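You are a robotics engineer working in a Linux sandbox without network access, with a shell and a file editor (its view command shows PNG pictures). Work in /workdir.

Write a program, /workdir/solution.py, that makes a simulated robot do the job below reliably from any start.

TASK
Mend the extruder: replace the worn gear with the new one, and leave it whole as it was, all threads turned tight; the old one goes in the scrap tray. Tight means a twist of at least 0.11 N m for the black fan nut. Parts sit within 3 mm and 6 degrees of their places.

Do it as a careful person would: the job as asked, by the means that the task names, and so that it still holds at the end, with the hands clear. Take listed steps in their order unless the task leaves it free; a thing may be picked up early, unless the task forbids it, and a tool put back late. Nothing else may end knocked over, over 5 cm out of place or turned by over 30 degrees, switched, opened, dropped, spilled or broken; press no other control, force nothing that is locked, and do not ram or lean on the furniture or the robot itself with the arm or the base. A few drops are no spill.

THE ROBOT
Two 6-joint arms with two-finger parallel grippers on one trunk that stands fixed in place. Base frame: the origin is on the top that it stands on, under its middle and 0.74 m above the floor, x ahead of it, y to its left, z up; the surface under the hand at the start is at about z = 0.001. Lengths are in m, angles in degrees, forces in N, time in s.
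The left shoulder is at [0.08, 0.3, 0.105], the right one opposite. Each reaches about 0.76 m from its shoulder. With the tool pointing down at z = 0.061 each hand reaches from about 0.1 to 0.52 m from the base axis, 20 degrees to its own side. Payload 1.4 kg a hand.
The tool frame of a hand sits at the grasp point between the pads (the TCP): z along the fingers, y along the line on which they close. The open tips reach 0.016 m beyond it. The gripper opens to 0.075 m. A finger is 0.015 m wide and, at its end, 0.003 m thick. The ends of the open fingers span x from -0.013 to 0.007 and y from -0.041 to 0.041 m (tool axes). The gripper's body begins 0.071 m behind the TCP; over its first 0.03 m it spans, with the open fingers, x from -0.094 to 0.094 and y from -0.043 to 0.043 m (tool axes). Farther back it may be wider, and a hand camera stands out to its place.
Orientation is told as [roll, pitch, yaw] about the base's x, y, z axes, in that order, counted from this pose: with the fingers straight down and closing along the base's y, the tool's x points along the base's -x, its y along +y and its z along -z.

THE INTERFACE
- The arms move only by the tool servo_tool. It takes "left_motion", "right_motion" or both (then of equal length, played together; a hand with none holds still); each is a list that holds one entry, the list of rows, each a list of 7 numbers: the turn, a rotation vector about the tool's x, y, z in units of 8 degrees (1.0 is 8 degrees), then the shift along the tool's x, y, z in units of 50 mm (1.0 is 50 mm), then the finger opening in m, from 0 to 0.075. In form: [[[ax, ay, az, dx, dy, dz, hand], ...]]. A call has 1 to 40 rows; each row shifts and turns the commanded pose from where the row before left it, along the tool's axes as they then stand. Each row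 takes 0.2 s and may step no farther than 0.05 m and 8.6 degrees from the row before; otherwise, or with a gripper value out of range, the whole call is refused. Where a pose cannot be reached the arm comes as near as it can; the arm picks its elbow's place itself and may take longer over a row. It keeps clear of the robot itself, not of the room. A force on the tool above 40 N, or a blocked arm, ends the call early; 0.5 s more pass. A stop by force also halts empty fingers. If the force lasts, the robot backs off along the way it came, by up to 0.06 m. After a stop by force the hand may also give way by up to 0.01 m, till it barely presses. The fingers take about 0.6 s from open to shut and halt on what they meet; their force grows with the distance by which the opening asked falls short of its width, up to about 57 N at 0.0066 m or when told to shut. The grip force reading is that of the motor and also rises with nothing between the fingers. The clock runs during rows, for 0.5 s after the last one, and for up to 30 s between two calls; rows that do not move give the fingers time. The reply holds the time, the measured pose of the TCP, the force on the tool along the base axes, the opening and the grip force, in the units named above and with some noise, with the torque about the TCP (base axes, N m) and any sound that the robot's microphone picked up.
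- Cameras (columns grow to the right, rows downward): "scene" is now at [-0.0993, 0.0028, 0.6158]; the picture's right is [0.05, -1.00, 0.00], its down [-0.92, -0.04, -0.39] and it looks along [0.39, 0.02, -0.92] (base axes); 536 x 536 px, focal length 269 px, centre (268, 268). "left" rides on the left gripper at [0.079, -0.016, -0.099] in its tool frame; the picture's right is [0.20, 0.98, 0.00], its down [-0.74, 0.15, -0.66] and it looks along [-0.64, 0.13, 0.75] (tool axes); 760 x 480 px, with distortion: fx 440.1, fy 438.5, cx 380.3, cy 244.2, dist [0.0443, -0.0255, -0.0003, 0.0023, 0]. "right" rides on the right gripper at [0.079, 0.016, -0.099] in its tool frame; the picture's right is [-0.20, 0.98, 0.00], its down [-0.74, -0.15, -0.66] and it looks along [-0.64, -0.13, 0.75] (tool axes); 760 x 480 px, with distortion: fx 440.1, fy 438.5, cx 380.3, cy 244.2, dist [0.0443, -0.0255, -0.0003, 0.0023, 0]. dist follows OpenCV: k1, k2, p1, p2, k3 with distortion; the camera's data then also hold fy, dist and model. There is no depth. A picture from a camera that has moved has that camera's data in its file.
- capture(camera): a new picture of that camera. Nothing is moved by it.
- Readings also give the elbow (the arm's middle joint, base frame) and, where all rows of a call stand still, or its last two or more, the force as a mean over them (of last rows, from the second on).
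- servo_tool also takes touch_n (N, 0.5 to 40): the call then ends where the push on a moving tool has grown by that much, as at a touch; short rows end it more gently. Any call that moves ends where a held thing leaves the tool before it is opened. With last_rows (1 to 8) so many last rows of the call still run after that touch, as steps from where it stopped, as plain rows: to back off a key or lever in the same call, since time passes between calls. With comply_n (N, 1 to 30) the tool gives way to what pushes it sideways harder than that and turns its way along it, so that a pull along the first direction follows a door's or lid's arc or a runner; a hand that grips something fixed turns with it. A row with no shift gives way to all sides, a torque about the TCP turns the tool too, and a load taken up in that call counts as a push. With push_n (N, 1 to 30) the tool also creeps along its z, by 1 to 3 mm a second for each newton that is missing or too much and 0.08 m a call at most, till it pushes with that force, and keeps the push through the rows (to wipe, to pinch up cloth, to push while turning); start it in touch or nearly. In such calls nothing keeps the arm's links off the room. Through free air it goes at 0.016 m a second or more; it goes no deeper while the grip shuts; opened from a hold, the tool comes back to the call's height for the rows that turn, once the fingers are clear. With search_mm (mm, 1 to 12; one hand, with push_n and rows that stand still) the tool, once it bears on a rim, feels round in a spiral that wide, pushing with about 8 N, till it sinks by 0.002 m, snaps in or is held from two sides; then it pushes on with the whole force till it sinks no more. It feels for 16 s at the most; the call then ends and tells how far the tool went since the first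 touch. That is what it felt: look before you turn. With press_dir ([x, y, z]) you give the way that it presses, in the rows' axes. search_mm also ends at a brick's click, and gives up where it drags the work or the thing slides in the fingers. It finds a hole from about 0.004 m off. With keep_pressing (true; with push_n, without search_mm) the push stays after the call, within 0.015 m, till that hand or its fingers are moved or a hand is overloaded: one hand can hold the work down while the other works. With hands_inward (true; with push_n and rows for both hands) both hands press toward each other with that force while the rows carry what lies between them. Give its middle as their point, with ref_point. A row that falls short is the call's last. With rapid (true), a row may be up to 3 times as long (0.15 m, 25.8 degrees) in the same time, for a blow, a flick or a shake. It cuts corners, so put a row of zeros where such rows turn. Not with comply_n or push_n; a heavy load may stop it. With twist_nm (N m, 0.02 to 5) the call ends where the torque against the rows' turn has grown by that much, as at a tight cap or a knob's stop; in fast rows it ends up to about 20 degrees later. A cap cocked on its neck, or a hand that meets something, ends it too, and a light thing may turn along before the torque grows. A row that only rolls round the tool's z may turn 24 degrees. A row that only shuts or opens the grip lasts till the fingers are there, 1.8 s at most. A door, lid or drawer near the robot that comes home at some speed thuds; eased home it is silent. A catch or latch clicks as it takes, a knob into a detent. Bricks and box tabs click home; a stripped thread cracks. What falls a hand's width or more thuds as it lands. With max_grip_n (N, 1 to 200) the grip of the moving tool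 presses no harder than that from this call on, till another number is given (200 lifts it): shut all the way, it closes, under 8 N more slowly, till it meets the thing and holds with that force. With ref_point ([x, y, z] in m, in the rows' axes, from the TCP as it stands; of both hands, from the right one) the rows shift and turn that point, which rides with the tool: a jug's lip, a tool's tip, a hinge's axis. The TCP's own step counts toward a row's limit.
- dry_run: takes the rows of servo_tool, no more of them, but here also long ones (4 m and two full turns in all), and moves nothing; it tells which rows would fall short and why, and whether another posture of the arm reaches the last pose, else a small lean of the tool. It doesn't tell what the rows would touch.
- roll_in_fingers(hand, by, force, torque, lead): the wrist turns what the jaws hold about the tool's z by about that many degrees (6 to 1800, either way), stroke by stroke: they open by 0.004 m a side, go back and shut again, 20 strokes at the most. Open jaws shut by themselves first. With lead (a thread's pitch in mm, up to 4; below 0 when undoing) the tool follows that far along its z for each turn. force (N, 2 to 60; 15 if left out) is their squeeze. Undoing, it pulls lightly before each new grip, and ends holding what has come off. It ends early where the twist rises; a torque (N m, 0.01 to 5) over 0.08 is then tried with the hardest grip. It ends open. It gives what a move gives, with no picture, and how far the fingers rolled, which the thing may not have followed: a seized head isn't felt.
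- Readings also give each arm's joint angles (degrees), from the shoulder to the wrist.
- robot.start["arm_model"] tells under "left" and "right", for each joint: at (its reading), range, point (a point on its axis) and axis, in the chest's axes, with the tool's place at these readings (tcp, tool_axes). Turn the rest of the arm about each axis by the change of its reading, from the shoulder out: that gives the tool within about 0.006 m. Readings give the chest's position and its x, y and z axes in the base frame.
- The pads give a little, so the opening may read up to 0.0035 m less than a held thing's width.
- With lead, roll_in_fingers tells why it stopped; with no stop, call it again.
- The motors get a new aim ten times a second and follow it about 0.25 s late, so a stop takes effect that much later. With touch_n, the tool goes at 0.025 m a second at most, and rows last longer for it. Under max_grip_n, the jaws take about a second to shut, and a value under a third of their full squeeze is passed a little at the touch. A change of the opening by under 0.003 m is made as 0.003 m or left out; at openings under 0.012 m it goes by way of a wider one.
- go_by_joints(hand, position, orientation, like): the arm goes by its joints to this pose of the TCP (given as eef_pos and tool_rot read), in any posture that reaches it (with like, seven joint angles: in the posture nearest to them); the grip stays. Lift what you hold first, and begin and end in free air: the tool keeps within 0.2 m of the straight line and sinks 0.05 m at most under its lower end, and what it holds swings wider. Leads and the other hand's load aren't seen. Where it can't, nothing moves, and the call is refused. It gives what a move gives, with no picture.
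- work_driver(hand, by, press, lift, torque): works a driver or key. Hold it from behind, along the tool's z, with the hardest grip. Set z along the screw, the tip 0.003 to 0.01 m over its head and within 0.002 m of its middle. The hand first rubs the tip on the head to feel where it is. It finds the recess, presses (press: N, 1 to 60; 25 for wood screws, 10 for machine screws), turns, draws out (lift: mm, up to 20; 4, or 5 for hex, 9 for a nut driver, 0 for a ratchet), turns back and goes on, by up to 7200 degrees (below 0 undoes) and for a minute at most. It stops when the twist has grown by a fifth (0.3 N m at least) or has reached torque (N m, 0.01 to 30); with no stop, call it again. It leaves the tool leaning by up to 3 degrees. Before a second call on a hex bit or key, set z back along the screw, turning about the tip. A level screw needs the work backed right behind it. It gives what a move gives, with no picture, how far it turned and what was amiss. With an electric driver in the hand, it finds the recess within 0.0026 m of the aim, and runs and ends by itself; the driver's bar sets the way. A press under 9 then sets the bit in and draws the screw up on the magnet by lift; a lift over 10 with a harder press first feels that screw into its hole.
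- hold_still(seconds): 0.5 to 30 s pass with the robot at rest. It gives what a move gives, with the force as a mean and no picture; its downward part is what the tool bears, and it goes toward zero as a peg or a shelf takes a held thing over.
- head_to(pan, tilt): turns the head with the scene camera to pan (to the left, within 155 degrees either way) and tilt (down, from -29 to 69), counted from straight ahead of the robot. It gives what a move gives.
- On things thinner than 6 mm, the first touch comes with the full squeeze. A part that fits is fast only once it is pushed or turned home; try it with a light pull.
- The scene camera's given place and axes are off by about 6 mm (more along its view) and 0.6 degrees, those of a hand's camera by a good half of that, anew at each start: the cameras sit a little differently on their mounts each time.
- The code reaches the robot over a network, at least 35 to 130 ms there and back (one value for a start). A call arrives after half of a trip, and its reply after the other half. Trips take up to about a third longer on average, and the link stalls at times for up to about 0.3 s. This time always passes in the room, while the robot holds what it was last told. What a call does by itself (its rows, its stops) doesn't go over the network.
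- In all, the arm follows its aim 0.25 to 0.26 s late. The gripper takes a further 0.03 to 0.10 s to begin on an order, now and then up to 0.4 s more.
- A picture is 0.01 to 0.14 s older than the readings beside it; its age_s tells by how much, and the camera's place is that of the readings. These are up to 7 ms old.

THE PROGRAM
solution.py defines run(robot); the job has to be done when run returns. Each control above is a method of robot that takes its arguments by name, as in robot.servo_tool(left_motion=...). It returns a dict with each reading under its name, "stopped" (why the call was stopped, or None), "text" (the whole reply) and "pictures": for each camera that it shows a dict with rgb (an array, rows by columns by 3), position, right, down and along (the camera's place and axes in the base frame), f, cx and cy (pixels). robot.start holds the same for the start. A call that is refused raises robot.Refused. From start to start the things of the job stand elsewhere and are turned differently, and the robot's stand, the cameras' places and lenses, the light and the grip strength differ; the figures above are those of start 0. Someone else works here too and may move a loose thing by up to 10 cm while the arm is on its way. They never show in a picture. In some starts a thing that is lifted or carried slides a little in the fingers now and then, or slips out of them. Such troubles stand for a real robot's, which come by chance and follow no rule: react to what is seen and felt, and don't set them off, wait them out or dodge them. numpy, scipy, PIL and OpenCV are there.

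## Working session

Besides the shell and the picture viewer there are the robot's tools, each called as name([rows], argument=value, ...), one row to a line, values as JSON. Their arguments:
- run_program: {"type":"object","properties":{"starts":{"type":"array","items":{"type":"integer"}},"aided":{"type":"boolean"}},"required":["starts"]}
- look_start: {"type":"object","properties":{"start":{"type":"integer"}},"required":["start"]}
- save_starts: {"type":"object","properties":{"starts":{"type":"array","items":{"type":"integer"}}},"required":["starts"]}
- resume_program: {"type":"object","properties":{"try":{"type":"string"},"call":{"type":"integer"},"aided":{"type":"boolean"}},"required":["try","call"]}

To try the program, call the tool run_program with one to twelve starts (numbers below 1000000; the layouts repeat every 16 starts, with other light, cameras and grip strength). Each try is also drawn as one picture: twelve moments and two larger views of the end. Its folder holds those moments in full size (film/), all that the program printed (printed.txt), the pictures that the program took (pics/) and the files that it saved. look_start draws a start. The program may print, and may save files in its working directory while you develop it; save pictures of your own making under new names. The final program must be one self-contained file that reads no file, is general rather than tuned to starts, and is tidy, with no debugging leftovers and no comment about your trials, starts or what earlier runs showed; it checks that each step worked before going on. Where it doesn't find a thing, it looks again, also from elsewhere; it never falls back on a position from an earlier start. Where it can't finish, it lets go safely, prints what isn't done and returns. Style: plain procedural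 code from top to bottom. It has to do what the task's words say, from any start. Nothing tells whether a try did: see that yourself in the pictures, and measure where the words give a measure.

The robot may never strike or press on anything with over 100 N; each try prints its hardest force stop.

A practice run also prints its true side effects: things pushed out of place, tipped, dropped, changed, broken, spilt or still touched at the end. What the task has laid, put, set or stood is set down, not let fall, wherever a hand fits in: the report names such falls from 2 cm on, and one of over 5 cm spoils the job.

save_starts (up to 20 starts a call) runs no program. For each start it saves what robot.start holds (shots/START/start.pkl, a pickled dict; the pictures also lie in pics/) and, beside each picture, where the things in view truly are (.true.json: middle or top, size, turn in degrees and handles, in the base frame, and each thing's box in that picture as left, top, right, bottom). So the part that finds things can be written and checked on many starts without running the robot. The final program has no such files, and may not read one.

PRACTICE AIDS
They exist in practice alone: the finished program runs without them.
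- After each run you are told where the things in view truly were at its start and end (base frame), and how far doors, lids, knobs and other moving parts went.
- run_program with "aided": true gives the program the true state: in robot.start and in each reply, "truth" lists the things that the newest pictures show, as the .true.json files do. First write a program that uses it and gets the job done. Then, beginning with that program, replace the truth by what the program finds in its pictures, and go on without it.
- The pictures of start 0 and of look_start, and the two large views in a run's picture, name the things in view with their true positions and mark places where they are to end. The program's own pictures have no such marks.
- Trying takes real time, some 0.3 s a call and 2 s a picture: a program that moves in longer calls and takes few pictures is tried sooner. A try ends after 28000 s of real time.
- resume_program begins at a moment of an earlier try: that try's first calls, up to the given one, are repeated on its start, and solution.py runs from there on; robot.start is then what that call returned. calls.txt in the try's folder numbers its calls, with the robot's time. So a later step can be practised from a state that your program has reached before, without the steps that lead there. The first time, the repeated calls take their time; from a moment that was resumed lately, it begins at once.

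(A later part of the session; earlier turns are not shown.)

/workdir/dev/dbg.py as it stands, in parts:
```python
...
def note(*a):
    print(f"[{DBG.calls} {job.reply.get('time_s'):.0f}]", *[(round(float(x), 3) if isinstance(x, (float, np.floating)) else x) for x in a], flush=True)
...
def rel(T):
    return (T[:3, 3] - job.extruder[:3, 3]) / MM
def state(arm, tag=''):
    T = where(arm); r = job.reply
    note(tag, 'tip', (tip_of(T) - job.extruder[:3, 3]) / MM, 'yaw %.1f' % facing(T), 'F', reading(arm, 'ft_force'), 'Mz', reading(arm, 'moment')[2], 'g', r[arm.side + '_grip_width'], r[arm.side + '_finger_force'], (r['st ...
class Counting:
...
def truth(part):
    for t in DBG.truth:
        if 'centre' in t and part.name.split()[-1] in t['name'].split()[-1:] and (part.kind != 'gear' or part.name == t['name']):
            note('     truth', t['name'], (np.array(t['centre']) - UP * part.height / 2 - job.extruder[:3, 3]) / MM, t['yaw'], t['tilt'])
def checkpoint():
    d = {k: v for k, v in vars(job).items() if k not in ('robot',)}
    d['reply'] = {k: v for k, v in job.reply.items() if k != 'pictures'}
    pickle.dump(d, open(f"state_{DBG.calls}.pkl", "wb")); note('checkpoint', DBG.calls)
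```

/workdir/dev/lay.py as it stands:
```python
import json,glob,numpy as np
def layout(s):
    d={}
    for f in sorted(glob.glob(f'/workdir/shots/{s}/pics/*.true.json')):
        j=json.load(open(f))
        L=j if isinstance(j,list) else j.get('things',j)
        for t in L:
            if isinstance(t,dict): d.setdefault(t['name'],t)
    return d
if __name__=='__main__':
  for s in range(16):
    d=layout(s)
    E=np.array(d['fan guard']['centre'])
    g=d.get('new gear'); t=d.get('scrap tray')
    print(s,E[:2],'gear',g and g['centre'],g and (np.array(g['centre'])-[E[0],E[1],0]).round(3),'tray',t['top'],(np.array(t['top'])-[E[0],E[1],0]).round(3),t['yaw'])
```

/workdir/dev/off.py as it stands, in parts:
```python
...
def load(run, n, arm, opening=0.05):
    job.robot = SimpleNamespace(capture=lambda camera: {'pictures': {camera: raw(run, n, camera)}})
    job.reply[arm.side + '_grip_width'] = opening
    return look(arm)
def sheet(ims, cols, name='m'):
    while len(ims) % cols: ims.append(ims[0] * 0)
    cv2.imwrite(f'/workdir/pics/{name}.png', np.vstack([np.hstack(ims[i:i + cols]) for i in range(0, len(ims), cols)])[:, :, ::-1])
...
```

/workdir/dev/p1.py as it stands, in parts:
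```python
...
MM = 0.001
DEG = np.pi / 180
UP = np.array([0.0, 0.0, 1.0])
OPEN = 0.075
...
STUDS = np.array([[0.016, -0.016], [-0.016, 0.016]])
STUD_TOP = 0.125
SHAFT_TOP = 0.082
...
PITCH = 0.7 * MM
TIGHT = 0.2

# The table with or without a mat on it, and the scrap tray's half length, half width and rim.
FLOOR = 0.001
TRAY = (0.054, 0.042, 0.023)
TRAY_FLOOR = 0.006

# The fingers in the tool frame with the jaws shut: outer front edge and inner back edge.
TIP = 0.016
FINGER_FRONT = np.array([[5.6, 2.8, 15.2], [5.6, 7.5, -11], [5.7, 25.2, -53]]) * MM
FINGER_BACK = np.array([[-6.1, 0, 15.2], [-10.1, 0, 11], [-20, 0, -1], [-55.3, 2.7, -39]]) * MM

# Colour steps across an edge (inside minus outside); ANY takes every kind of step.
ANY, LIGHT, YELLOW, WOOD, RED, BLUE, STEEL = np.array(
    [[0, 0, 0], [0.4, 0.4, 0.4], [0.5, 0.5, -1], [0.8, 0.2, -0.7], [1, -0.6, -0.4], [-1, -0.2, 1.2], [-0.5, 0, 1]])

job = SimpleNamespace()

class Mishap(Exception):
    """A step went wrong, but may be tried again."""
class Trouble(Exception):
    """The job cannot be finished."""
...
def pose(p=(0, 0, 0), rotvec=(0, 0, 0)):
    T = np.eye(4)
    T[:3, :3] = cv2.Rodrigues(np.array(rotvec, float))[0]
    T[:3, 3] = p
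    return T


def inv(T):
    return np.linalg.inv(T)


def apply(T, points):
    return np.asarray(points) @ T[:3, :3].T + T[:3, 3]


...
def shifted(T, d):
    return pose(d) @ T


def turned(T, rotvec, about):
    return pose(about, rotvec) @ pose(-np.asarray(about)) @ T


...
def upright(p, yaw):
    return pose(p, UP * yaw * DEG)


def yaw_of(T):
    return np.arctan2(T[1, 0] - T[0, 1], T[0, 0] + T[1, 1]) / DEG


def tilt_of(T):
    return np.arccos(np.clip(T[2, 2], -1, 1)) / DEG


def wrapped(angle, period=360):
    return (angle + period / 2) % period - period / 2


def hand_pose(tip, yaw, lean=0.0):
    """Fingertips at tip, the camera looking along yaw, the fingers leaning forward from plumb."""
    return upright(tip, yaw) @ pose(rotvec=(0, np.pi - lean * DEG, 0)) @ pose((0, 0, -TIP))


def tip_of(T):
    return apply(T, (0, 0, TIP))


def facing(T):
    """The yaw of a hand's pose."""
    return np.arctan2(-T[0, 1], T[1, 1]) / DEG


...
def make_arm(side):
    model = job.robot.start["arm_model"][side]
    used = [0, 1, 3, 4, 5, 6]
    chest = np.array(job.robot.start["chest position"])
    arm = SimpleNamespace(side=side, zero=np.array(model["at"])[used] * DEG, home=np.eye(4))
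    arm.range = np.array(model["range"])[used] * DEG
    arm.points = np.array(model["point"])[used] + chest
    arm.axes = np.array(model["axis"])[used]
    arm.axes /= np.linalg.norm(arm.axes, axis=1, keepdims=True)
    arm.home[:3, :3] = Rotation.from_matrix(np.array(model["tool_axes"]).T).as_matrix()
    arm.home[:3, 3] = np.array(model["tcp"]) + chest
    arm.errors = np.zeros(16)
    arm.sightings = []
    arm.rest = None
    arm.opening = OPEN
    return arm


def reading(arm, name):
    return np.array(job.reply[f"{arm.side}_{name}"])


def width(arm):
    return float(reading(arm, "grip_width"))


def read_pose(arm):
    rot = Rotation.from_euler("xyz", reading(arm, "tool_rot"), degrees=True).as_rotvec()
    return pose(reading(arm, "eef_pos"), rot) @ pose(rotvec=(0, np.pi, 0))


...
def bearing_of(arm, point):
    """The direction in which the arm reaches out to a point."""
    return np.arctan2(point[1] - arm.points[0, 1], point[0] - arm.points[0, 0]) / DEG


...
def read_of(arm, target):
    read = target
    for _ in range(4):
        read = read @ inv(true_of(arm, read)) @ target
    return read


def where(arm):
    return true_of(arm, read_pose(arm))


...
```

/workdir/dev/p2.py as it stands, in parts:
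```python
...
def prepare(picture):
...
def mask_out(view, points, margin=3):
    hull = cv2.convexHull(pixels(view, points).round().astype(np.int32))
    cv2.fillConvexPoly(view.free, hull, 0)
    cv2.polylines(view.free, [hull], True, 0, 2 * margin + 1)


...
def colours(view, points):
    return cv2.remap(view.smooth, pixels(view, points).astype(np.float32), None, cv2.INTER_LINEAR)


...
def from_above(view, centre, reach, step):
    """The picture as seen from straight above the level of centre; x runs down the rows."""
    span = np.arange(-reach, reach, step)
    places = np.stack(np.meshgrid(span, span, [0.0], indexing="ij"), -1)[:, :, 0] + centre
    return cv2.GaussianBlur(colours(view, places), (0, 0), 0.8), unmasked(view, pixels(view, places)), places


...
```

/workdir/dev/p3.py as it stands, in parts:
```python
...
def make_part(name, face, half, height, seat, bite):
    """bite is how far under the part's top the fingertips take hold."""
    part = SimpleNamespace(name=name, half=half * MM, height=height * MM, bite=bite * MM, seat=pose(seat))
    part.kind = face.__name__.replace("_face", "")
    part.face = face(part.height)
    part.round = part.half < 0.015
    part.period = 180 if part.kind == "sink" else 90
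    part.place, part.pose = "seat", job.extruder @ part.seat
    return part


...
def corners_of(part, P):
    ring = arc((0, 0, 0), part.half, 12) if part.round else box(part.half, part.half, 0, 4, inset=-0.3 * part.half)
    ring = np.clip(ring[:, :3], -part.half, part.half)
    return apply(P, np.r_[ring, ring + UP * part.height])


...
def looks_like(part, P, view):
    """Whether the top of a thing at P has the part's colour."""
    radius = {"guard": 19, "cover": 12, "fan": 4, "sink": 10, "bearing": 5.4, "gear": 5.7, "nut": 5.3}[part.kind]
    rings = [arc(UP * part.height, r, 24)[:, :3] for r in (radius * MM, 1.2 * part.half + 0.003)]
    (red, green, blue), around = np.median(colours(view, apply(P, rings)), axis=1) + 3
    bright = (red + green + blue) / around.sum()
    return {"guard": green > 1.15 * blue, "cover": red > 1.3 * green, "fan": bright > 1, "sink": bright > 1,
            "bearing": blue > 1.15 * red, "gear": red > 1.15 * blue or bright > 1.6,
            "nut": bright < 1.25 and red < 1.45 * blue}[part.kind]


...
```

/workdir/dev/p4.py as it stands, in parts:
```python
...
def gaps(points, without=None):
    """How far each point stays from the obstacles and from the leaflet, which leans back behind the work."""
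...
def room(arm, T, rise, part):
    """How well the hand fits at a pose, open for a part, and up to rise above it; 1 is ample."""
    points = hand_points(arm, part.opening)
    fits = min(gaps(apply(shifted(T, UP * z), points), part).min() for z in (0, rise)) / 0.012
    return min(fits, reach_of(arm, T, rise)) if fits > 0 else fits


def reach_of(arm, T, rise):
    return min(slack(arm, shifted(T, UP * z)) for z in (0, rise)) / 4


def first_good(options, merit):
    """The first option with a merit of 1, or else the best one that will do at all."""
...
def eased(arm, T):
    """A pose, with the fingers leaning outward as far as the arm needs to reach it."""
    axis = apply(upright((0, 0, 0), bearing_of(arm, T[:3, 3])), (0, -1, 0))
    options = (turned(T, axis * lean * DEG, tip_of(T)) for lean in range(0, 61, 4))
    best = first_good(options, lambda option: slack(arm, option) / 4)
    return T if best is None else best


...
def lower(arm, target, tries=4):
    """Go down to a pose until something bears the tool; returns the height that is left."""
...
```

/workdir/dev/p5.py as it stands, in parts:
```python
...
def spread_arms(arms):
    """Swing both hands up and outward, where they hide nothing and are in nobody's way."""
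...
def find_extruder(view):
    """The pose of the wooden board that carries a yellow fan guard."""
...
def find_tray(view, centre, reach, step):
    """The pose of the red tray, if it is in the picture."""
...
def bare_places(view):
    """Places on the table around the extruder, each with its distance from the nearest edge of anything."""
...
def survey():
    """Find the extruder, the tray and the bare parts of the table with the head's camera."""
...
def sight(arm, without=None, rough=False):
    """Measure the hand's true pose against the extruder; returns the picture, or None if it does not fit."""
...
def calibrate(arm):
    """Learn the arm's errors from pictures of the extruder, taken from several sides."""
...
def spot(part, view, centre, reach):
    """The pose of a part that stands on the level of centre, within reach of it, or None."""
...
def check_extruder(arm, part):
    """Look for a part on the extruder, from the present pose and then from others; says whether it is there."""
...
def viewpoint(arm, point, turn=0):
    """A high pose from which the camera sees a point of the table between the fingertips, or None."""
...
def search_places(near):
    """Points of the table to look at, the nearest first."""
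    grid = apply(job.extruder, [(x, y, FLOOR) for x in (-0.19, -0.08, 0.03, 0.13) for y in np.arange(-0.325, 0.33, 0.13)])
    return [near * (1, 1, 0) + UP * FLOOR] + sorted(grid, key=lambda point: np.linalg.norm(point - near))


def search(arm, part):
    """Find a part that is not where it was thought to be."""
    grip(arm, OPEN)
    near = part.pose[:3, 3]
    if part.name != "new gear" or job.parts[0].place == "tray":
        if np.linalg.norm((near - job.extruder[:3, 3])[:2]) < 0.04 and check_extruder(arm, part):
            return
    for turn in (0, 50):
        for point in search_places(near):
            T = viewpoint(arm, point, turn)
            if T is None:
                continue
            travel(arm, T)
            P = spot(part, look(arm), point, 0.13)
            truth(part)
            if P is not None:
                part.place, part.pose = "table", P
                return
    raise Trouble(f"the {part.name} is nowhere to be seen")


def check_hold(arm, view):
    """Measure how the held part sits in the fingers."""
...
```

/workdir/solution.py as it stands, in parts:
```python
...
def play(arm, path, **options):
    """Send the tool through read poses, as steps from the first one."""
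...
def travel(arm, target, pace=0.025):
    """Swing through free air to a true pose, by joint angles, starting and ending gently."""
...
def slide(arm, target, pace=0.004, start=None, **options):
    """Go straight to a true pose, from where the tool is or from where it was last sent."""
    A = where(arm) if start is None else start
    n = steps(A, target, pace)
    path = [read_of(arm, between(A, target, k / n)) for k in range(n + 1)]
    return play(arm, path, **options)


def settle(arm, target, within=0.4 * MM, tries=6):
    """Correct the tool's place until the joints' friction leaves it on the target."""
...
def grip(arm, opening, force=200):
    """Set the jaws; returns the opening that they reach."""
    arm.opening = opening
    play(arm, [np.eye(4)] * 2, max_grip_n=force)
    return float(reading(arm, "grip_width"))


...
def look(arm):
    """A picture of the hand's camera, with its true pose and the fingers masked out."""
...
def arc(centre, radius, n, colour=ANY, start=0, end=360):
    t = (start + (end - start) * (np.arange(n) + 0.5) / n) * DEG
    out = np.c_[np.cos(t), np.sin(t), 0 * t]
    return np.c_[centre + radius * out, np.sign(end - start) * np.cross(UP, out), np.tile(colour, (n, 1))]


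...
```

```bash
cd /workdir; cat > dev/p6.py <<'E'
# ---------------------------------------------------------------- taking hold

def grasp_pose(part, P, yaw, lean):
    """The hand's pose for holding a part at P; yaw counts from the part's own x."""
    middle = part.height - part.bite / 2 + 0.006 * np.sin(lean * DEG)
    return P @ hand_pose(UP * middle, yaw, lean) @ pose(UP * part.bite / 2)


def seat_merit(arm, part, yaw, lean):
    """How well the arm reaches a part's seat and the top of the studs with this grasp."""
    seat = job.extruder @ part.seat
    turns = (0, STROKE / 2, STROKE) if part.kind == "nut" else (0,)
    return min(reach_of(arm, grasp_pose(part, seat, yaw - turn, lean), HOVER - seat[2, 3]) for turn in turns)


def plan_grasps(arm):
    """Choose each part's grasp: plates by their sides, gears and bearing along the gap between the posts."""
    for part in job.parts:
        ahead = bearing_of(arm, job.extruder[:3, 3]) - yaw_of(job.extruder) + STROKE / 2
        yaws = {"nut": (ahead, ahead - 20, ahead + 20), "gear": (-55, 125), "bearing": (-50, 130)}.get(part.kind, (0,))
        part.grasp = first_good([(yaw, lean) for lean in LEANS for yaw in yaws], lambda grasp: seat_merit(arm, part, *grasp))
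        note('grasp', part.name, part.grasp)
        if part.grasp is None:
            raise Trouble(f"the seat of the {part.name} is out of reach")


def plan_pick(arm, part):
    """A grasp for a part on the table, if possible one that will also do at its seat."""
    yaw, ahead = part.grasp[0], bearing_of(arm, part.pose[:3, 3])
    stances = [upright(part.pose[:3, 3], ahead + turn - yaw) for turn in TURNS] if part.round else [part.pose]
    direct = [(P, yaw, lean) for lean in sorted(LEANS, key=lambda lean: abs(lean - part.grasp[1]))
              if seat_merit(arm, part, yaw, lean) > 0.5 for P in stances]
    other = [(P, yaw + turn, lean) for lean in (*LEANS, 32, 40) for P in stances
             for turn in ((0,) if part.round else (0, 90, -90, 180))]
    for options in (direct, other):
        best = first_good(options, lambda option: room(arm, grasp_pose(part, *option), 0.035, part))
        if best is not None:
            part.pose = best[0]
            return best[1:]
    raise Trouble(f"the fingers cannot get at the {part.name}")


def check_table(arm, part, place="table"):
    """Look at a part from close above, and correct its pose."""
    P = spot(part, look(arm), part.pose[:3, 3], 0.04)
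    truth(part)
    if P is None:
        if part.place == "glimpsed":
            job.mirages.append(part.pose[:3, 3])
        part.place = "lost"
        raise Mishap(f"the {part.name} is not where it was")
    part.place, part.pose = place, P


def close_in(arm, part, grasp, depth=0.0):
    """Lower the open fingers round a part; they may stop short by depth."""
    target = grasp_pose(part, part.pose, *grasp)
    above = shifted(target, UP * (part.bite + 0.004))
    slide(arm, above)
    settle(arm, above)
    if lower(arm, target) > depth + 1.5 * MM:
        raise Mishap(f"the fingers did not get round the {part.name}")
    settle(arm, shifted(target, UP * max(where(arm)[2, 3] - target[2, 3], 0) * (depth > 0)), 0.6 * MM, 2)
    state(arm, 'round ' + part.name)


def take_hold(arm, part, force=GRIP):
    grip(arm, 0.0, force)
    if abs(width(arm) - 2 * part.half + MM) > 3 * MM:
        grip(arm, part.opening)
        raise Mishap(f"the fingers missed the {part.name}")


def carry(arm, part):
    """From now on the part rides in the fingers, which have centred it."""
    arm.held, arm.hold, part.place = part, inv(where(arm)) @ part.pose, "hand"
    arm.hold[1, 3] = 0


def release(arm, place):
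    part, arm.held = arm.held, None
    part.place, part.pose = place, where(arm) @ arm.hold
    grip(arm, part.opening)


def over_seat(part, grasp):
    """The hand's pose above a part's seat, where the part would be clear of the studs."""
    seat = job.extruder @ part.seat
    return grasp_pose(part, shifted(seat, UP * (HOVER - seat[2, 3])), *grasp)


def reach_in(arm, part, grasp):
    """Put the open fingers round a part that is on the extruder."""
    grip(arm, part.opening)
    travel(arm, over_seat(part, grasp))
    if not check_extruder(arm, part):
        raise Mishap(f"the {part.name} is not on the extruder")
    travel(arm, over_seat(part, grasp))
    settle(arm, over_seat(part, grasp))
    part.pose = shifted(job.extruder @ part.seat, UP * (part.pose[2, 3] - part.seat[2, 3]) * (part.place != "seat"))
    close_in(arm, part, grasp, 2 * MM if part.kind == "gear" else 0)


def pick_from_table(arm, part):
    grip(arm, part.opening + 0.004)
    for _ in range(3):
        grasp, believed = plan_pick(arm, part), part.pose[:3, 3]
        travel(arm, shifted(grasp_pose(part, part.pose, *grasp), UP * 0.035))
        check_table(arm, part)
        if np.linalg.norm(part.pose[:3, 3] - believed) < 0.008:
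            break
    close_in(arm, part, grasp)
    take_hold(arm, part)
    carry(arm, part)
    slide(arm, shifted(where(arm), UP * 0.012))
    check_hold(arm, look(arm))


def pick_from_extruder(arm, part):
    if part.kind == "nut":
        unscrew(arm, part)
    else:
        reach_in(arm, part, part.grasp)
        take_hold(arm, part)
    carry(arm, part)
    if slide(arm, shifted(where(arm), UP * (HOVER - part.pose[2, 3])), 0.005):
        raise Mishap(f"the {part.name} does not come off")
    check_hold(arm, look(arm))


# ---------------------------------------------------------------- the nuts

def stroke(arm, part, start, end, lift=0.0, **options):
    """Turn the hand round a nut from one yaw to another; returns why it was stopped."""
    shares = np.linspace(0, 1, int(abs(end - start) / (20 if options.get("rapid") else 8)) + 2)
    poses = [grasp_pose(part, shifted(part.pose, UP * lift * s), start + s * (end - start), part.grasp[1]) for s in shares]
    path = [read_of(arm, T) for T in poses]
    if options.get("rapid"):
        path.insert(0, read_pose(arm))
    return play(arm, path + path[-1:] * 3, **options)


def swing_back(arm, part, to, turns):
    """Let go of a nut that has made so many turns, and go back for a new grip."""
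    grip(arm, part.opening)
    part.pose[2, 3] = max(part.pose[2, 3] + turns * PITCH, part.seat[2, 3])
    stroke(arm, part, to + wrapped(facing(where(arm)) - yaw_of(part.pose) - to), to, rapid=True)
    settle(arm, grasp_pose(part, part.pose, to, part.grasp[1]), 1.2 * MM, 2)


def unscrew(arm, part):
    """Undo a nut stroke by stroke under a light pull, until it follows the pull."""
    end, lean = part.grasp
    reach_in(arm, part, (end - STROKE, lean))
    part.tight = False
    for k in range(45):
        take_hold(arm, part)
        hold, level = inv(where(arm)) @ part.pose, tip_of(where(arm))[2]
        stroke(arm, part, end - STROKE, end, 3 * MM)
        state(arm, f'undo {k} rise %.1f' % ((tip_of(where(arm))[2] - level) / MM))
        if tip_of(where(arm))[2] - level > 2 * MM and not slide(arm, shifted(where(arm), UP * 4 * MM), touch_n=4):
            if tip_of(where(arm))[2] - level > 5 * MM:
                part.pose = where(arm) @ hold
                return
        swing_back(arm, part, end - STROKE, STROKE / 360)
    raise Mishap("a nut does not come off")


def tighten(arm, part, friction):
    """Turn a nut on in small steps with the hardest grip; says whether its twist has reached TIGHT."""
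    take_hold(arm, part, 200)
    twists = [0.0]
    for yaw in part.grasp[0] - np.arange(0, STROKE, 7.5):
        stroke(arm, part, yaw, yaw - 7.5)
        twists.append(reading(arm, "moment")[2] - friction)
        if np.mean(twists[-2:]) >= TIGHT:
            break
    note('twists', np.array(twists), 'friction', friction)
    return np.mean(twists[-2:]) >= TIGHT


def screw_on(arm, part):
    """Run a nut down its stud, and tighten it."""
    start, free_twists = part.grasp[0], []
    reach_in(arm, part, part.grasp)
    for k in range(45):
        take_hold(arm, part)
        stopped = stroke(arm, part, start, start - STROKE, -1.5 * MM, twist_nm=0.08)
        twist, friction = reading(arm, "moment")[2], np.median(free_twists + [0.02])
        state(arm, f'do {k}')
        swing_back(arm, part, start, -STROKE / 360)
        if not stopped and twist < friction + 0.1:
            free_twists.append(twist)
        elif tighten(arm, part, friction):
            grip(arm, part.opening)
            slide(arm, shifted(where(arm), UP * 0.018))
            part.tight = check_extruder(arm, part) and part.place == "seat"
            return
        else:
            swing_back(arm, part, start, -STROKE / 360)
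    raise Mishap("a nut does not get tight")


# ---------------------------------------------------------------- putting down

def set_down(arm, P, place):
    """Lower the held part to pose P until it stands, let go, and see that it is there."""
    part = arm.held
    travel(arm, shifted(P @ inv(arm.hold), UP * 0.022))
    check_hold(arm, look(arm))
    target = P @ inv(arm.hold)
    slide(arm, shifted(target, UP * 0.008))
    if lower(arm, shifted(target, UP * -0.006), 2) > 0.011:
        job.mirages.append(P[:3, 3])
        raise Mishap(f"something is in the way of the {part.name}")
    release(arm, place)
    part.pose = upright([*part.pose[:2, 3], np.clip(part.pose[2, 3], P[2, 3] - MM, P[2, 3] + MM)], yaw_of(part.pose))
    slide(arm, shifted(where(arm), UP * 0.035))
    check_table(arm, part, place)


def park(arm):
    """Stand the held part on a bare place of the table, from which it can be taken to its seat again."""
    part = arm.held
    size = part.half * (1 if part.round else 1.4)
    places = job.bare[(job.bare[:, 3] > size + 0.008) & (gaps(job.bare[:, :3]) > size + 0.018), :3]
    for point in job.mirages:
        places = places[np.linalg.norm(places - point, axis=1) > size + 0.02]
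    from_work, from_arm = (np.linalg.norm((places - point)[:, :2], axis=1) for point in (job.extruder[:3, 3], arm.points[0]))
    places = places[np.argsort(np.abs(from_work - 0.13) + 0.7 * np.abs(from_arm - 0.3))]
    held_yaw = facing(inv(arm.hold))

    def merit(P):
        fits = room(arm, P @ inv(arm.hold), 0.04, part)
        return min(fits, room(arm, grasp_pose(part, P, *part.grasp), 0.04, part)) if fits > 0 else fits

    arm.held = None
    P = first_good((upright(point, bearing_of(arm, point) + turn - held_yaw) for point in places[:120] for turn in TURNS[:7]), merit)
    arm.held = part
    if P is None:
        raise Trouble(f"there is no room to put the {part.name} down")
    note('park at', rel(P), yaw_of(P))
    set_down(arm, P, "table")


def look_at_tray(arm):
    """See where the tray stands now."""
    for point in search_places(job.tray[:3, 3]):
        T = viewpoint(arm, point)
        if T is not None:
            travel(arm, T)
            view = look(arm)
            mask_out(view, corners_of(arm.held, view.tool @ arm.hold), 6)
            tray = find_tray(view, point, 0.16, 1.2 * MM)
            if tray is not None:
                job.tray = tray
                return
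    raise Trouble("the scrap tray is nowhere to be seen")


def scrap(arm):
    """Stand the held part in the tray; it may go in aslant where the arm needs to lean."""
    look_at_tray(arm)
    part, held_yaw = arm.held, facing(inv(arm.hold))

    def options():
        for lean in (0, 6, 12, 18, 24, 30):
            for along in (0, 0.02, -0.02):
                point = apply(job.tray, (along, 0, TRAY_FLOOR))
                for yaw in bearing_of(arm, point) + np.array(TURNS):
                    axis = apply(upright((0, 0, 0), yaw), (0, -1, 0))
                    yield turned(upright(point + UP * part.half * np.sin(lean * DEG), yaw - held_yaw), axis * lean * DEG, point)

    P = first_good(options(), lambda P: room(arm, shifted(P @ inv(arm.hold), UP * 0.007), 0.03, part))
    if P is None:
        raise Trouble("the scrap tray is out of reach")
    note('scrap at', rel(P), tilt_of(P))
    set_down(arm, P, "tray")


def suits_seat(arm):
    """Whether the held part can be fitted as it lies in the fingers."""
    part, T = arm.held, job.extruder @ arm.held.seat @ inv(arm.hold)
    turned_by = wrapped(facing(inv(arm.hold)) - part.grasp[0])
    return abs(turned_by) < 20 and reach_of(arm, T, HOVER - part.seat[2, 3]) > 0.25


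def thread_on(arm):
    """Slip the held part over its studs or the shaft, lower it as far as it goes, and let go."""
    part, seat = arm.held, job.extruder @ arm.held.seat

    def at(foot):
        return shifted(seat, UP * (foot - seat[2, 3])) @ inv(arm.hold)

    travel(arm, at(HOVER))
    for foot in sorted({HOVER, part.mouth + 0.006}, reverse=True):
        if lower(arm, at(foot), 1) > 0.003 if foot < HOVER else False:
            raise Mishap(f"something is in the way of the {part.name}")
        view = sight(arm)
        if view is None:
            raise Mishap("the extruder cannot be made out")
        check_hold(arm, view)
        settle(arm, at(foot), 0.7 * MM)
    settle(arm, at(part.mouth + 0.002), 0.3 * MM)
    state(arm, 'at mouth')
    if lower(arm, at(part.mouth - 0.006)) > 0.0035:
        job.reply = job.robot.servo_tool(**{f"{arm.side}_motion": [[[0] * 6 + [arm.opening]] * 2]}, push_n=5, search_mm=3,
                                         press_dir=(-where(arm)[2, :3]).tolist())
        state(arm, 'searched')
        if (where(arm) @ arm.hold)[2, 3] > part.mouth - 0.0025:
            raise Mishap(f"the {part.name} does not slip on")
    if part.kind != "nut":
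        lower(arm, at(seat[2, 3] - 0.002), 6)
    release(arm, "threaded")
    slide(arm, shifted(where(arm), UP * (HOVER + 0.004 - tip_of(where(arm))[2])))
    if not check_extruder(arm, part):
        raise Mishap(f"the {part.name} is not on the extruder")


# ---------------------------------------------------------------- the job

def back_off(arm):
    """After a mishap, draw the hand straight up; what does not come along is let go."""
    for _ in range(2):
        if not arm.held and width(arm) < OPEN - 0.01:
            grip(arm, max(arm.opening, width(arm) + 0.006))
        here = where(arm)
        over = np.linalg.norm((tip_of(here) - job.extruder[:3, 3])[:2]) < 0.05
        rise = max(HOVER + 0.012 - tip_of(here)[2], 0.003) if over else 0.03
        try:
            if not slide(arm, eased(arm, shifted(here, UP * rise)), touch_n=10):
                return
            if arm.held and over:
                release(arm, "lost")
        except Mishap as mishap:
            print(mishap)


def bring(arm, part, goal):
    """Bring a part to the table, the tray or its seat, from wherever it is."""
    for attempt in range(12):
        try:
            if part.place == "lost":
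                search(arm, part)
            on_extruder = part.place in ("seat", "threaded")
            if goal == "seat" and part.kind == "nut" and on_extruder and not part.tight:
                screw_on(arm, part)
            elif part.place != goal:
                if not arm.held:
                    (pick_from_extruder if on_extruder else pick_from_table)(arm, part)
                if goal == "seat" and attempt % 4 != 3 and suits_seat(arm):
                    thread_on(arm)
                else:
                    (scrap if goal == "tray" else park)(arm)
            if part.place == goal and (goal != "seat" or part.kind != "nut" or part.tight):
                note('DONE', part.name, goal); checkpoint()
                return
        except Mishap as mishap:
            print(f"{mishap}; trying again")
            note('MISHAP', str(mishap))
            back_off(arm)
    raise Trouble(f"the {part.name} could not be brought to the {goal}")


def leave(arm):
    """Put down what the hand holds, and take it clear of the work."""
    try:
        if arm.held:
            back_off(arm)
        if arm.held:
            park(arm)
        back_off(arm)
        travel(arm, arm.aside)
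    except (Mishap, Trouble, job.robot.Refused) as problem:
        print(f"the hand is not clear: {problem}")


def run(robot):
    job.robot, job.reply, job.mirages = robot, robot.start, []
    job.robot = Counting(robot)
    arm, to_do = None, [("extruder", "view")]
    try:
        left, right = make_arm("left"), make_arm("right")
        spread_arms((left, right))
        survey()
        arm = left if job.extruder[1, 3] > -0.007 else right
        job.arm = arm
        arm.aside = where(arm)
        new, worn, *stack = job.parts
        to_do = [(new, "table")] + [(part, "table") for part in stack[::-1]] + [(worn, "tray"), (new, "seat")]
        to_do += [(part, "seat") for part in stack]
        calibrate(arm)
        plan_grasps(arm)
        while to_do:
            bring(arm, *to_do[0])
            to_do.pop(0)
        print("The extruder is mended.")
    except (Mishap, Trouble, robot.Refused) as problem:
        print(f"Stopped: {problem}. Not done:", ", ".join(f"{getattr(part, 'name', part)} to {goal}" for part, goal in to_do))
    if arm is not None:
        leave(arm)
E
python3 - <<'E'
import re
p=open('dev/p1.py').read()
p=p.replace('''TIGHT = 0.2
''','''HOVER = 0.132
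''').replace('''# The table with or without a mat on it, and the scrap tray's half length, half width and rim.
FLOOR = 0.001
TRAY = (0.054, 0.042, 0.023)
TRAY_FLOOR = 0.006
''','''# The table with or without a mat on it, and the scrap tray's half length, half width and rim.
FLOOR = 0.001
TRAY = (0.054, 0.042, 0.023)
TRAY_FLOOR = 0.006

# The hand keeps this far from the robot's mast and arm bases, and goes no farther behind the extruder.
MAST, ARM_BASE, LEAFLET = 0.05, 0.072, 0.21

# The grip in N, the twist to tighten to in N m (well over the 0.11 asked for), and angles in degrees.
GRIP = 30
TIGHT = 0.19
STROKE = 120
LEANS = (0, 6, 12, 18, 24)
TURNS = (0, 25, -25, 50, -50, 75, -75, 100, -100)
''').replace('''    arm.opening = OPEN
''','''    arm.opening = OPEN
    arm.held = None
''')
open('dev/p1.py','w').write(p)
p=open('dev/p3.py').read()
p=p.replace('''    part.place, part.pose = "seat", job.extruder @ part.seat
    return part
''','''    part.opening = 2 * part.half + (0.014 if not part.round else 0.009 if part.kind == "nut" else 0.006)
    part.mouth = SHAFT_TOP if part.kind in ("gear", "bearing") else STUD_TOP
    part.place, part.pose, part.tight = "seat", job.extruder @ part.seat, False
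    return part


def make_parts():
    """The new gear, and then the extruder's parts from the bottom up."""
    parts = [make_part("new gear", gear_face, 8.65, 14, (0, 0, 0.055), 6),
             make_part("worn gear", gear_face, 8.65, 14, (0, 0, 0.055), 4),
             make_part("bearing", bearing_face, 8, 8, (0, 0, 0.069), 6),
             make_part("cover", cover_face, 21, 8, (0, 0, 0.078), 6),
             make_part("heat sink", sink_face, 20.6, 11, (0, 0, 0.086), 8),
             make_part("fan", fan_face, 20.5, 10, (0, 0, 0.097), 7.5),
             make_part("fan guard", guard_face, 20.5, 6, (0, 0, 0.107), 4.5),
             make_part("far nut", nut_face, 8.35, 12, (*STUDS[0], 0.113), 8),
             make_part("near nut", nut_face, 8.35, 12, (*STUDS[1], 0.113), 8)]
    parts[0].place, parts[0].pose = "lost", job.extruder @ pose((-0.1, 0, FLOOR))
    return parts
''')
p=p.replace('''    radius = {"guard": 19, "cover": 12, "fan": 4, "sink": 10, "bearing": 5.4, "gear": 5.7, "nut": 5.3}[part.kind]
    rings = [arc(UP * part.height, r, 24)[:, :3] for r in (radius * MM, 1.2 * part.half + 0.003)]
    (red, green, blue), around = np.median(colours(view, apply(P, rings)), axis=1) + 3
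    bright = (red + green + blue) / around.sum()
    return {"guard": green > 1.15 * blue, "cover": red > 1.3 * green, "fan": bright > 1, "sink": bright > 1,
            "bearing": blue > 1.15 * red, "gear": red > 1.15 * blue or bright > 1.6,
            "nut": bright < 1.25 and red < 1.45 * blue}[part.kind]
''','''    rings = [arc(UP * part.height, r, 24)[:, :3] for r in (5.4 * MM, 0.014)]
    (red, green, blue), around = np.median(colours(view, apply(P, rings)), axis=1) + 3
    if part.round: note('      colour', np.array([red, green, blue]), around)
    brassy = red > 1.5 * blue or red > 150
    return {"bearing": blue > 1.15 * red, "gear": brassy, "nut": not brassy and blue < 1.6 * red}.get(part.kind, True)
''').replace('''"""Whether the top of a thing at P has the part's colour."""''','''"""Whether a thing at P has the colour that tells the round parts apart."""''')
open('dev/p3.py','w').write(p)
p=open('dev/p5.py').read()
p=p.replace('''    if part.name != "new gear" or job.parts[0].place == "tray":
        if np.linalg.norm((near - job.extruder[:3, 3])[:2]) < 0.04 and check_extruder(arm, part):
            return
''','''    if np.linalg.norm((near - job.extruder[:3, 3])[:2]) < 0.04 and check_extruder(arm, part):
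        return
''').replace('''part.place, part.pose = "table", P
                return''','''part.place, part.pose = "glimpsed", P
                travel(arm, shifted(grasp_pose(part, P, *plan_pick(arm, part)), UP * 0.035))
                return check_table(arm, part)''')
open('dev/p5.py','w').write(p)
E
cat > dev/mk.py <<'E'
#!/usr/bin/env python3
"""mk.py dev [extra.py] [run call]  |  mk.py final"""
import sys, re, base64, os
a = sys.argv[1:]
parts = [open(f'/workdir/dev/p{k}.py').read().rstrip('\n') for k in range(1, 7)]
src = '\n\n\n'.join(parts) + '\n'
if a[0] == 'final':
    out = []
    for l in src.split('\n'):
        if re.match(r'\s*(if [^:]*: )?(note|draw|state|truth|checkpoint)\(', l) or 'Counting(' in l or l.strip() == 'job.arm = arm':
            continue
        out.append(l)
    src = '\n'.join(out)
    assert not re.search(r'\b(note|draw|state|truth|checkpoint)\(', src), re.search(r'.*\b(note|draw|state|truth|checkpoint)\(.*', src).group(0)
else:
    src += '\n\n' + open('/workdir/dev/dbg.py').read()
    rest = a[1:]
    if rest and rest[-1].isdigit():
        call, run = rest.pop(), rest.pop()
        src += f"\nRESUME_CALL={call}\nRESUME_STATE={base64.b64encode(open(f'/workdir/runs/{run}/state_{call}.pkl','rb').read())!r}\n"
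    for e in rest:
        src += '\n\n' + open(f'/workdir/dev/{e}.py').read()
compile(src, 'solution.py', 'exec')
open('/workdir/solution.py', 'w').write(src)
print(len(src.split('\n')), 'lines')
E
python3 dev/mk.py final; python3 dev/mk.py dev; python3 -m pyflakes solution.py 2>/dev/null | head
```

```text
1416 lines
1490 lines
```

```bash
cd /workdir; cat > dev/t8.py <<'E'
from off import *
from lay import layout
ims=[]
job.reply={'time_s':0}
import io, contextlib
for s in range(16):
    st=pickle.load(open(f'/workdir/shots/{s}/start.pkl','rb')); d=layout(s)
    v=prepare(st['pictures']['scene']); t=time.time()
    buf=io.StringIO()
    with contextlib.redirect_stdout(buf):
        job.extruder=find_extruder(v)
        if job.extruder is not None:
            job.parts=make_parts(); job.tray=find_tray(v,job.extruder[:3,3],.36,2*MM)
    if job.extruder is None: print(s,'no extruder',buf.getvalue()); continue
    E=np.array(d['fan guard']['centre']); T=d['scrap tray']
    print(s,'E err',(job.extruder[:2,3]-E[:2])/MM,'yaw %.1f'%yaw_of(job.extruder),'tray',None if job.tray is None else ((job.tray[:2,3]-T['top'][:2])/MM, round(wrapped(yaw_of(job.tray)-T['yaw'],180),1)),'%.1fs'%(time.time()-t))
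    if len(sys.argv)>1: print(buf.getvalue())
    b=bare_places(v); pic=from_above(v,job.extruder[:3,3],.33,2.5*MM)[0].astype(np.uint8).copy()
    for x,y,z,r in b:
        if r>.037: cv2.circle(pic,(int((y-job.extruder[1,3]+.33)/.0025),int((x-job.extruder[0,3]+.33)/.0025)),0,(0,255,0),-1)
    ims.append(cv2.resize(pic[::-1,::-1],None,fx=1.5,fy=1.5))
sheet(ims,4)
E
cd dev; python3 t8.py v | cut -c1-150
```

```text
0 E err [-1.09 -3.12] yaw -0.2 tray (array([-1.19, -2.07]), np.float64(-0.0)) 0.2s
[0 0] board [0.25 0.01 0.  ] -0.164 0.891 [181.71 161.16  72.53]
[0 0] tray [0.34 0.08 0.  ] 114.975 0.75 1.0
[0 0] tray [ 0.25  0.02 -0.  ] 89.822 0.606 0.28
[0 0] tray [ 0.31  0.06 -0.  ] 134.7 0.4 0.458

1 E err [4.03 0.86] yaw 0.2 tray None 0.2s
[0 0] board [0.31 0.07 0.  ] 0.233 0.938 [181.31 169.37  89.15]
[0 0] tray [ 0.21 -0.1   0.  ] 115.942 0.5 1.0
[0 0] tray [ 0.3   0.06 -0.  ] 89.635 0.681 0.059
[0 0] tray [ 0.35  0.09 -0.  ] 9.995 0.419 0.205

2 E err [ 6.29 16.91] yaw -0.1 tray None 0.2s
[0 0] board [0.31 0.08 0.  ] -0.089 0.703 [189.41 164.38  70.44]
[0 0] tray [ 0.27 -0.1   0.  ] 111.494 0.5 1.0
[0 0] tray [0.3  0.09 0.  ] 90.127 0.696 0.178
[0 0] tray [ 0.29 -0.13 -0.  ] 99.463 0.3 1.0

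3 E err [-7.53 -8.3 ] yaw -0.0 tray (array([-8.81, -5.45]), np.float64(0.3)) 0.2s
[0 0] board [ 0.28 -0.18  0.  ] 3.59 0.625 [116.06 121.9  118.02]
[0 0] board [0.29 0.01 0.  ] -0.013 0.891 [202.72 181.13  75.3 ]
[0 0] tray [ 0.27 -0.18  0.  ] 96.262 0.738 1.0
[0 0] tray [0.29 0.01 0.  ] 89.237 0.681 0.059
[0 0] tray [ 0.24 -0.18  0.  ] 95.089 0.487 0.661

4 E err [ 1.95 -3.58] yaw -0.1 tray None 0.2s
[0 0] board [ 0.31 -0.04  0.  ] -0.092 1.0 [199.84 187.15  91.64]
[0 0] tray [ 0.35 -0.24  0.  ] 90.63 0.5 1.0
[0 0] tray [ 0.3  -0.04 -0.  ] 90.274 0.71 0.131
[0 0] tray [ 0.31 -0.24  0.  ] 81.39 0.375 0.64

5 E err [1.46 2.47] yaw -0.2 tray (array([-67.86, 128.39]), np.float64(34.2)) 0.2s
[0 0] board [0.25 0.02 0.  ] -0.193 0.875 [176.2  151.34  74.09]
[0 0] tray [ 0.31 -0.1   0.  ] 54.649 0.475 1.0
[0 0] tray [0.25 0.03 0.  ] 89.216 0.652 0.405
[0 0] tray [ 0.3   0.04 -0.  ] 4.343 0.418 0.286

6 E err [-4.93  2.98] yaw 0.2 tray (array([-7.59,  4.89]), np.float64(-0.4)) 0.2s
[0 0] board [0.3  0.12 0.  ] 0.186 0.938 [196.66 179.95  84.41]
[0 0] tray [ 0.21 -0.06  0.  ] 53.64 0.738 1.0
[0 0] tray [0.29 0.12 0.  ] 89.135 0.676 0.093
[0 0] tray [ 0.35  0.15 -0.  ] 13.2 0.4 0.21

7 E err [-1.01 -5.16] yaw 0.4 tray (array([-5.13, -4.26]), np.float64(0.5)) 0.2s
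[0 0] board [0.3  0.16 0.  ] 0.448 0.844 [182.48 171.9   71.11]
[0 0] tray [ 0.21 -0.08  0.  ] 84.512 0.6 1.0
[0 0] tray [ 0.3   0.15 -0.  ] 89.744 0.701 0.046
[0 0] tray [ 0.35  0.18 -0.  ] 176.166 0.407 0.258

8 E err [15.73  0.92] yaw 0.5 tray None 0.2s
[0 0] board [0.27 0.07 0.  ] 0.452 0.516 [205.46 193.73 116.32]
[0 0] tray [ 0.25 -0.11  0.  ] 169.94 0.412 1.0
[0 0] tray [ 0.26  0.07 -0.  ] 90.521 0.841 0.091
[0 0] tray [ 0.25 -0.15  0.  ] -0.453 0.463 0.77

9 E err [-3.09  5.97] yaw -0.3 tray None 0.2s
[0 0] board [ 0.3  -0.03  0.  ] -0.294 1.0 [188.9  165.42  58.31]
[0 0] tray [ 0.29 -0.23  0.  ] 119.835 0.525 1.0
[0 0] tray [ 0.29 -0.02 -0.  ] 89.638 0.681 0.117
[0 0] tray [ 0.35 -0.01 -0.  ] 0.318 0.517 0.171

10 E err [7.53 8.13] yaw 0.1 tray (array([5.54, 7.12]), np.float64(-3.4)) 0.2s
[0 0] board [0.31 0.08 0.  ] 0.081 0.891 [204.97 191.79  82.23]
[0 0] tray [ 0.26 -0.08  0.  ] 78.577 0.562 1.0
[0 0] tray [0.31 0.07 0.  ] 90.205 0.706 0.005
[0 0] tray [ 0.36  0.1  -0.  ] 6.115 0.475 0.125

11 E err [0.4  9.02] yaw 0.3 tray (array([-5.51,  9.78]), np.float64(1.7)) 0.2s
[0 0] board [0.3  0.08 0.  ] 0.258 0.891 [198.8  180.44  84.65]
[0 0] tray [ 0.35 -0.11  0.  ] 15.713 0.6 1.0
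[0 0] tray [ 0.3   0.08 -0.  ] 90.217 0.638 0.075
[0 0] tray [ 0.33 -0.12  0.  ] 89.412 0.325 0.923

12 E err [-5.17  4.05] yaw 0.2 tray (array([-4.  ,  5.55]), np.float64(0.3)) 0.2s
[0 0] board [0.3  0.02 0.  ] 0.205 0.906 [188.16 175.11  82.63]
[0 0] tray [ 0.14 -0.09  0.  ] 56.317 0.75 1.0
[0 0] tray [0.29 0.03 0.  ] 90.052 0.58 0.078
[0 0] tray [ 0.35  0.04 -0.  ] 5.379 0.397 0.154

13 E err [-10.49  -7.91] yaw -0.3 tray (array([-13.36,  -7.17]), np.float64(-0.8)) 0.2s
[0 0] board [0.29 0.06 0.  ] -0.334 1.0 [182.15 164.24  75.57]
[0 0] tray [0.38 0.01 0.  ] 80.245 0.881 1.0
[0 0] tray [0.29 0.05 0.  ] 89.672 0.588 0.093
[0 0] tray [0.35 0.01 0.  ] 169.078 0.561 0.624

14 E err [-0.86 -5.14] yaw 0.2 tray None 0.2s
[0 0] board [0.3  0.06 0.  ] 0.18 0.953 [199.97 189.62 104.89]
[0 0] tray [ 0.29 -0.08  0.  ] 134.646 0.512 1.0
[0 0] tray [ 0.3   0.06 -0.  ] 90.037 0.696 0.048
[0 0] tray [ 0.35  0.09 -0.  ] 8.36 0.375 0.216

15 E err [-3.23  8.12] yaw 0.5 tray (array([-5.42, 11.08]), np.float64(-0.2)) 0.2s
[0 0] board [0.3  0.13 0.  ] 0.511 0.922 [194.82 172.72  60.24]
[0 0] tray [ 0.3  -0.04  0.  ] 69.773 0.75 1.0
[0 0] tray [0.29 0.12 0.  ] 89.629 0.681 0.056
[0 0] tray [ 0.3  -0.07 -0.  ] 89.051 0.388 0.888
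```

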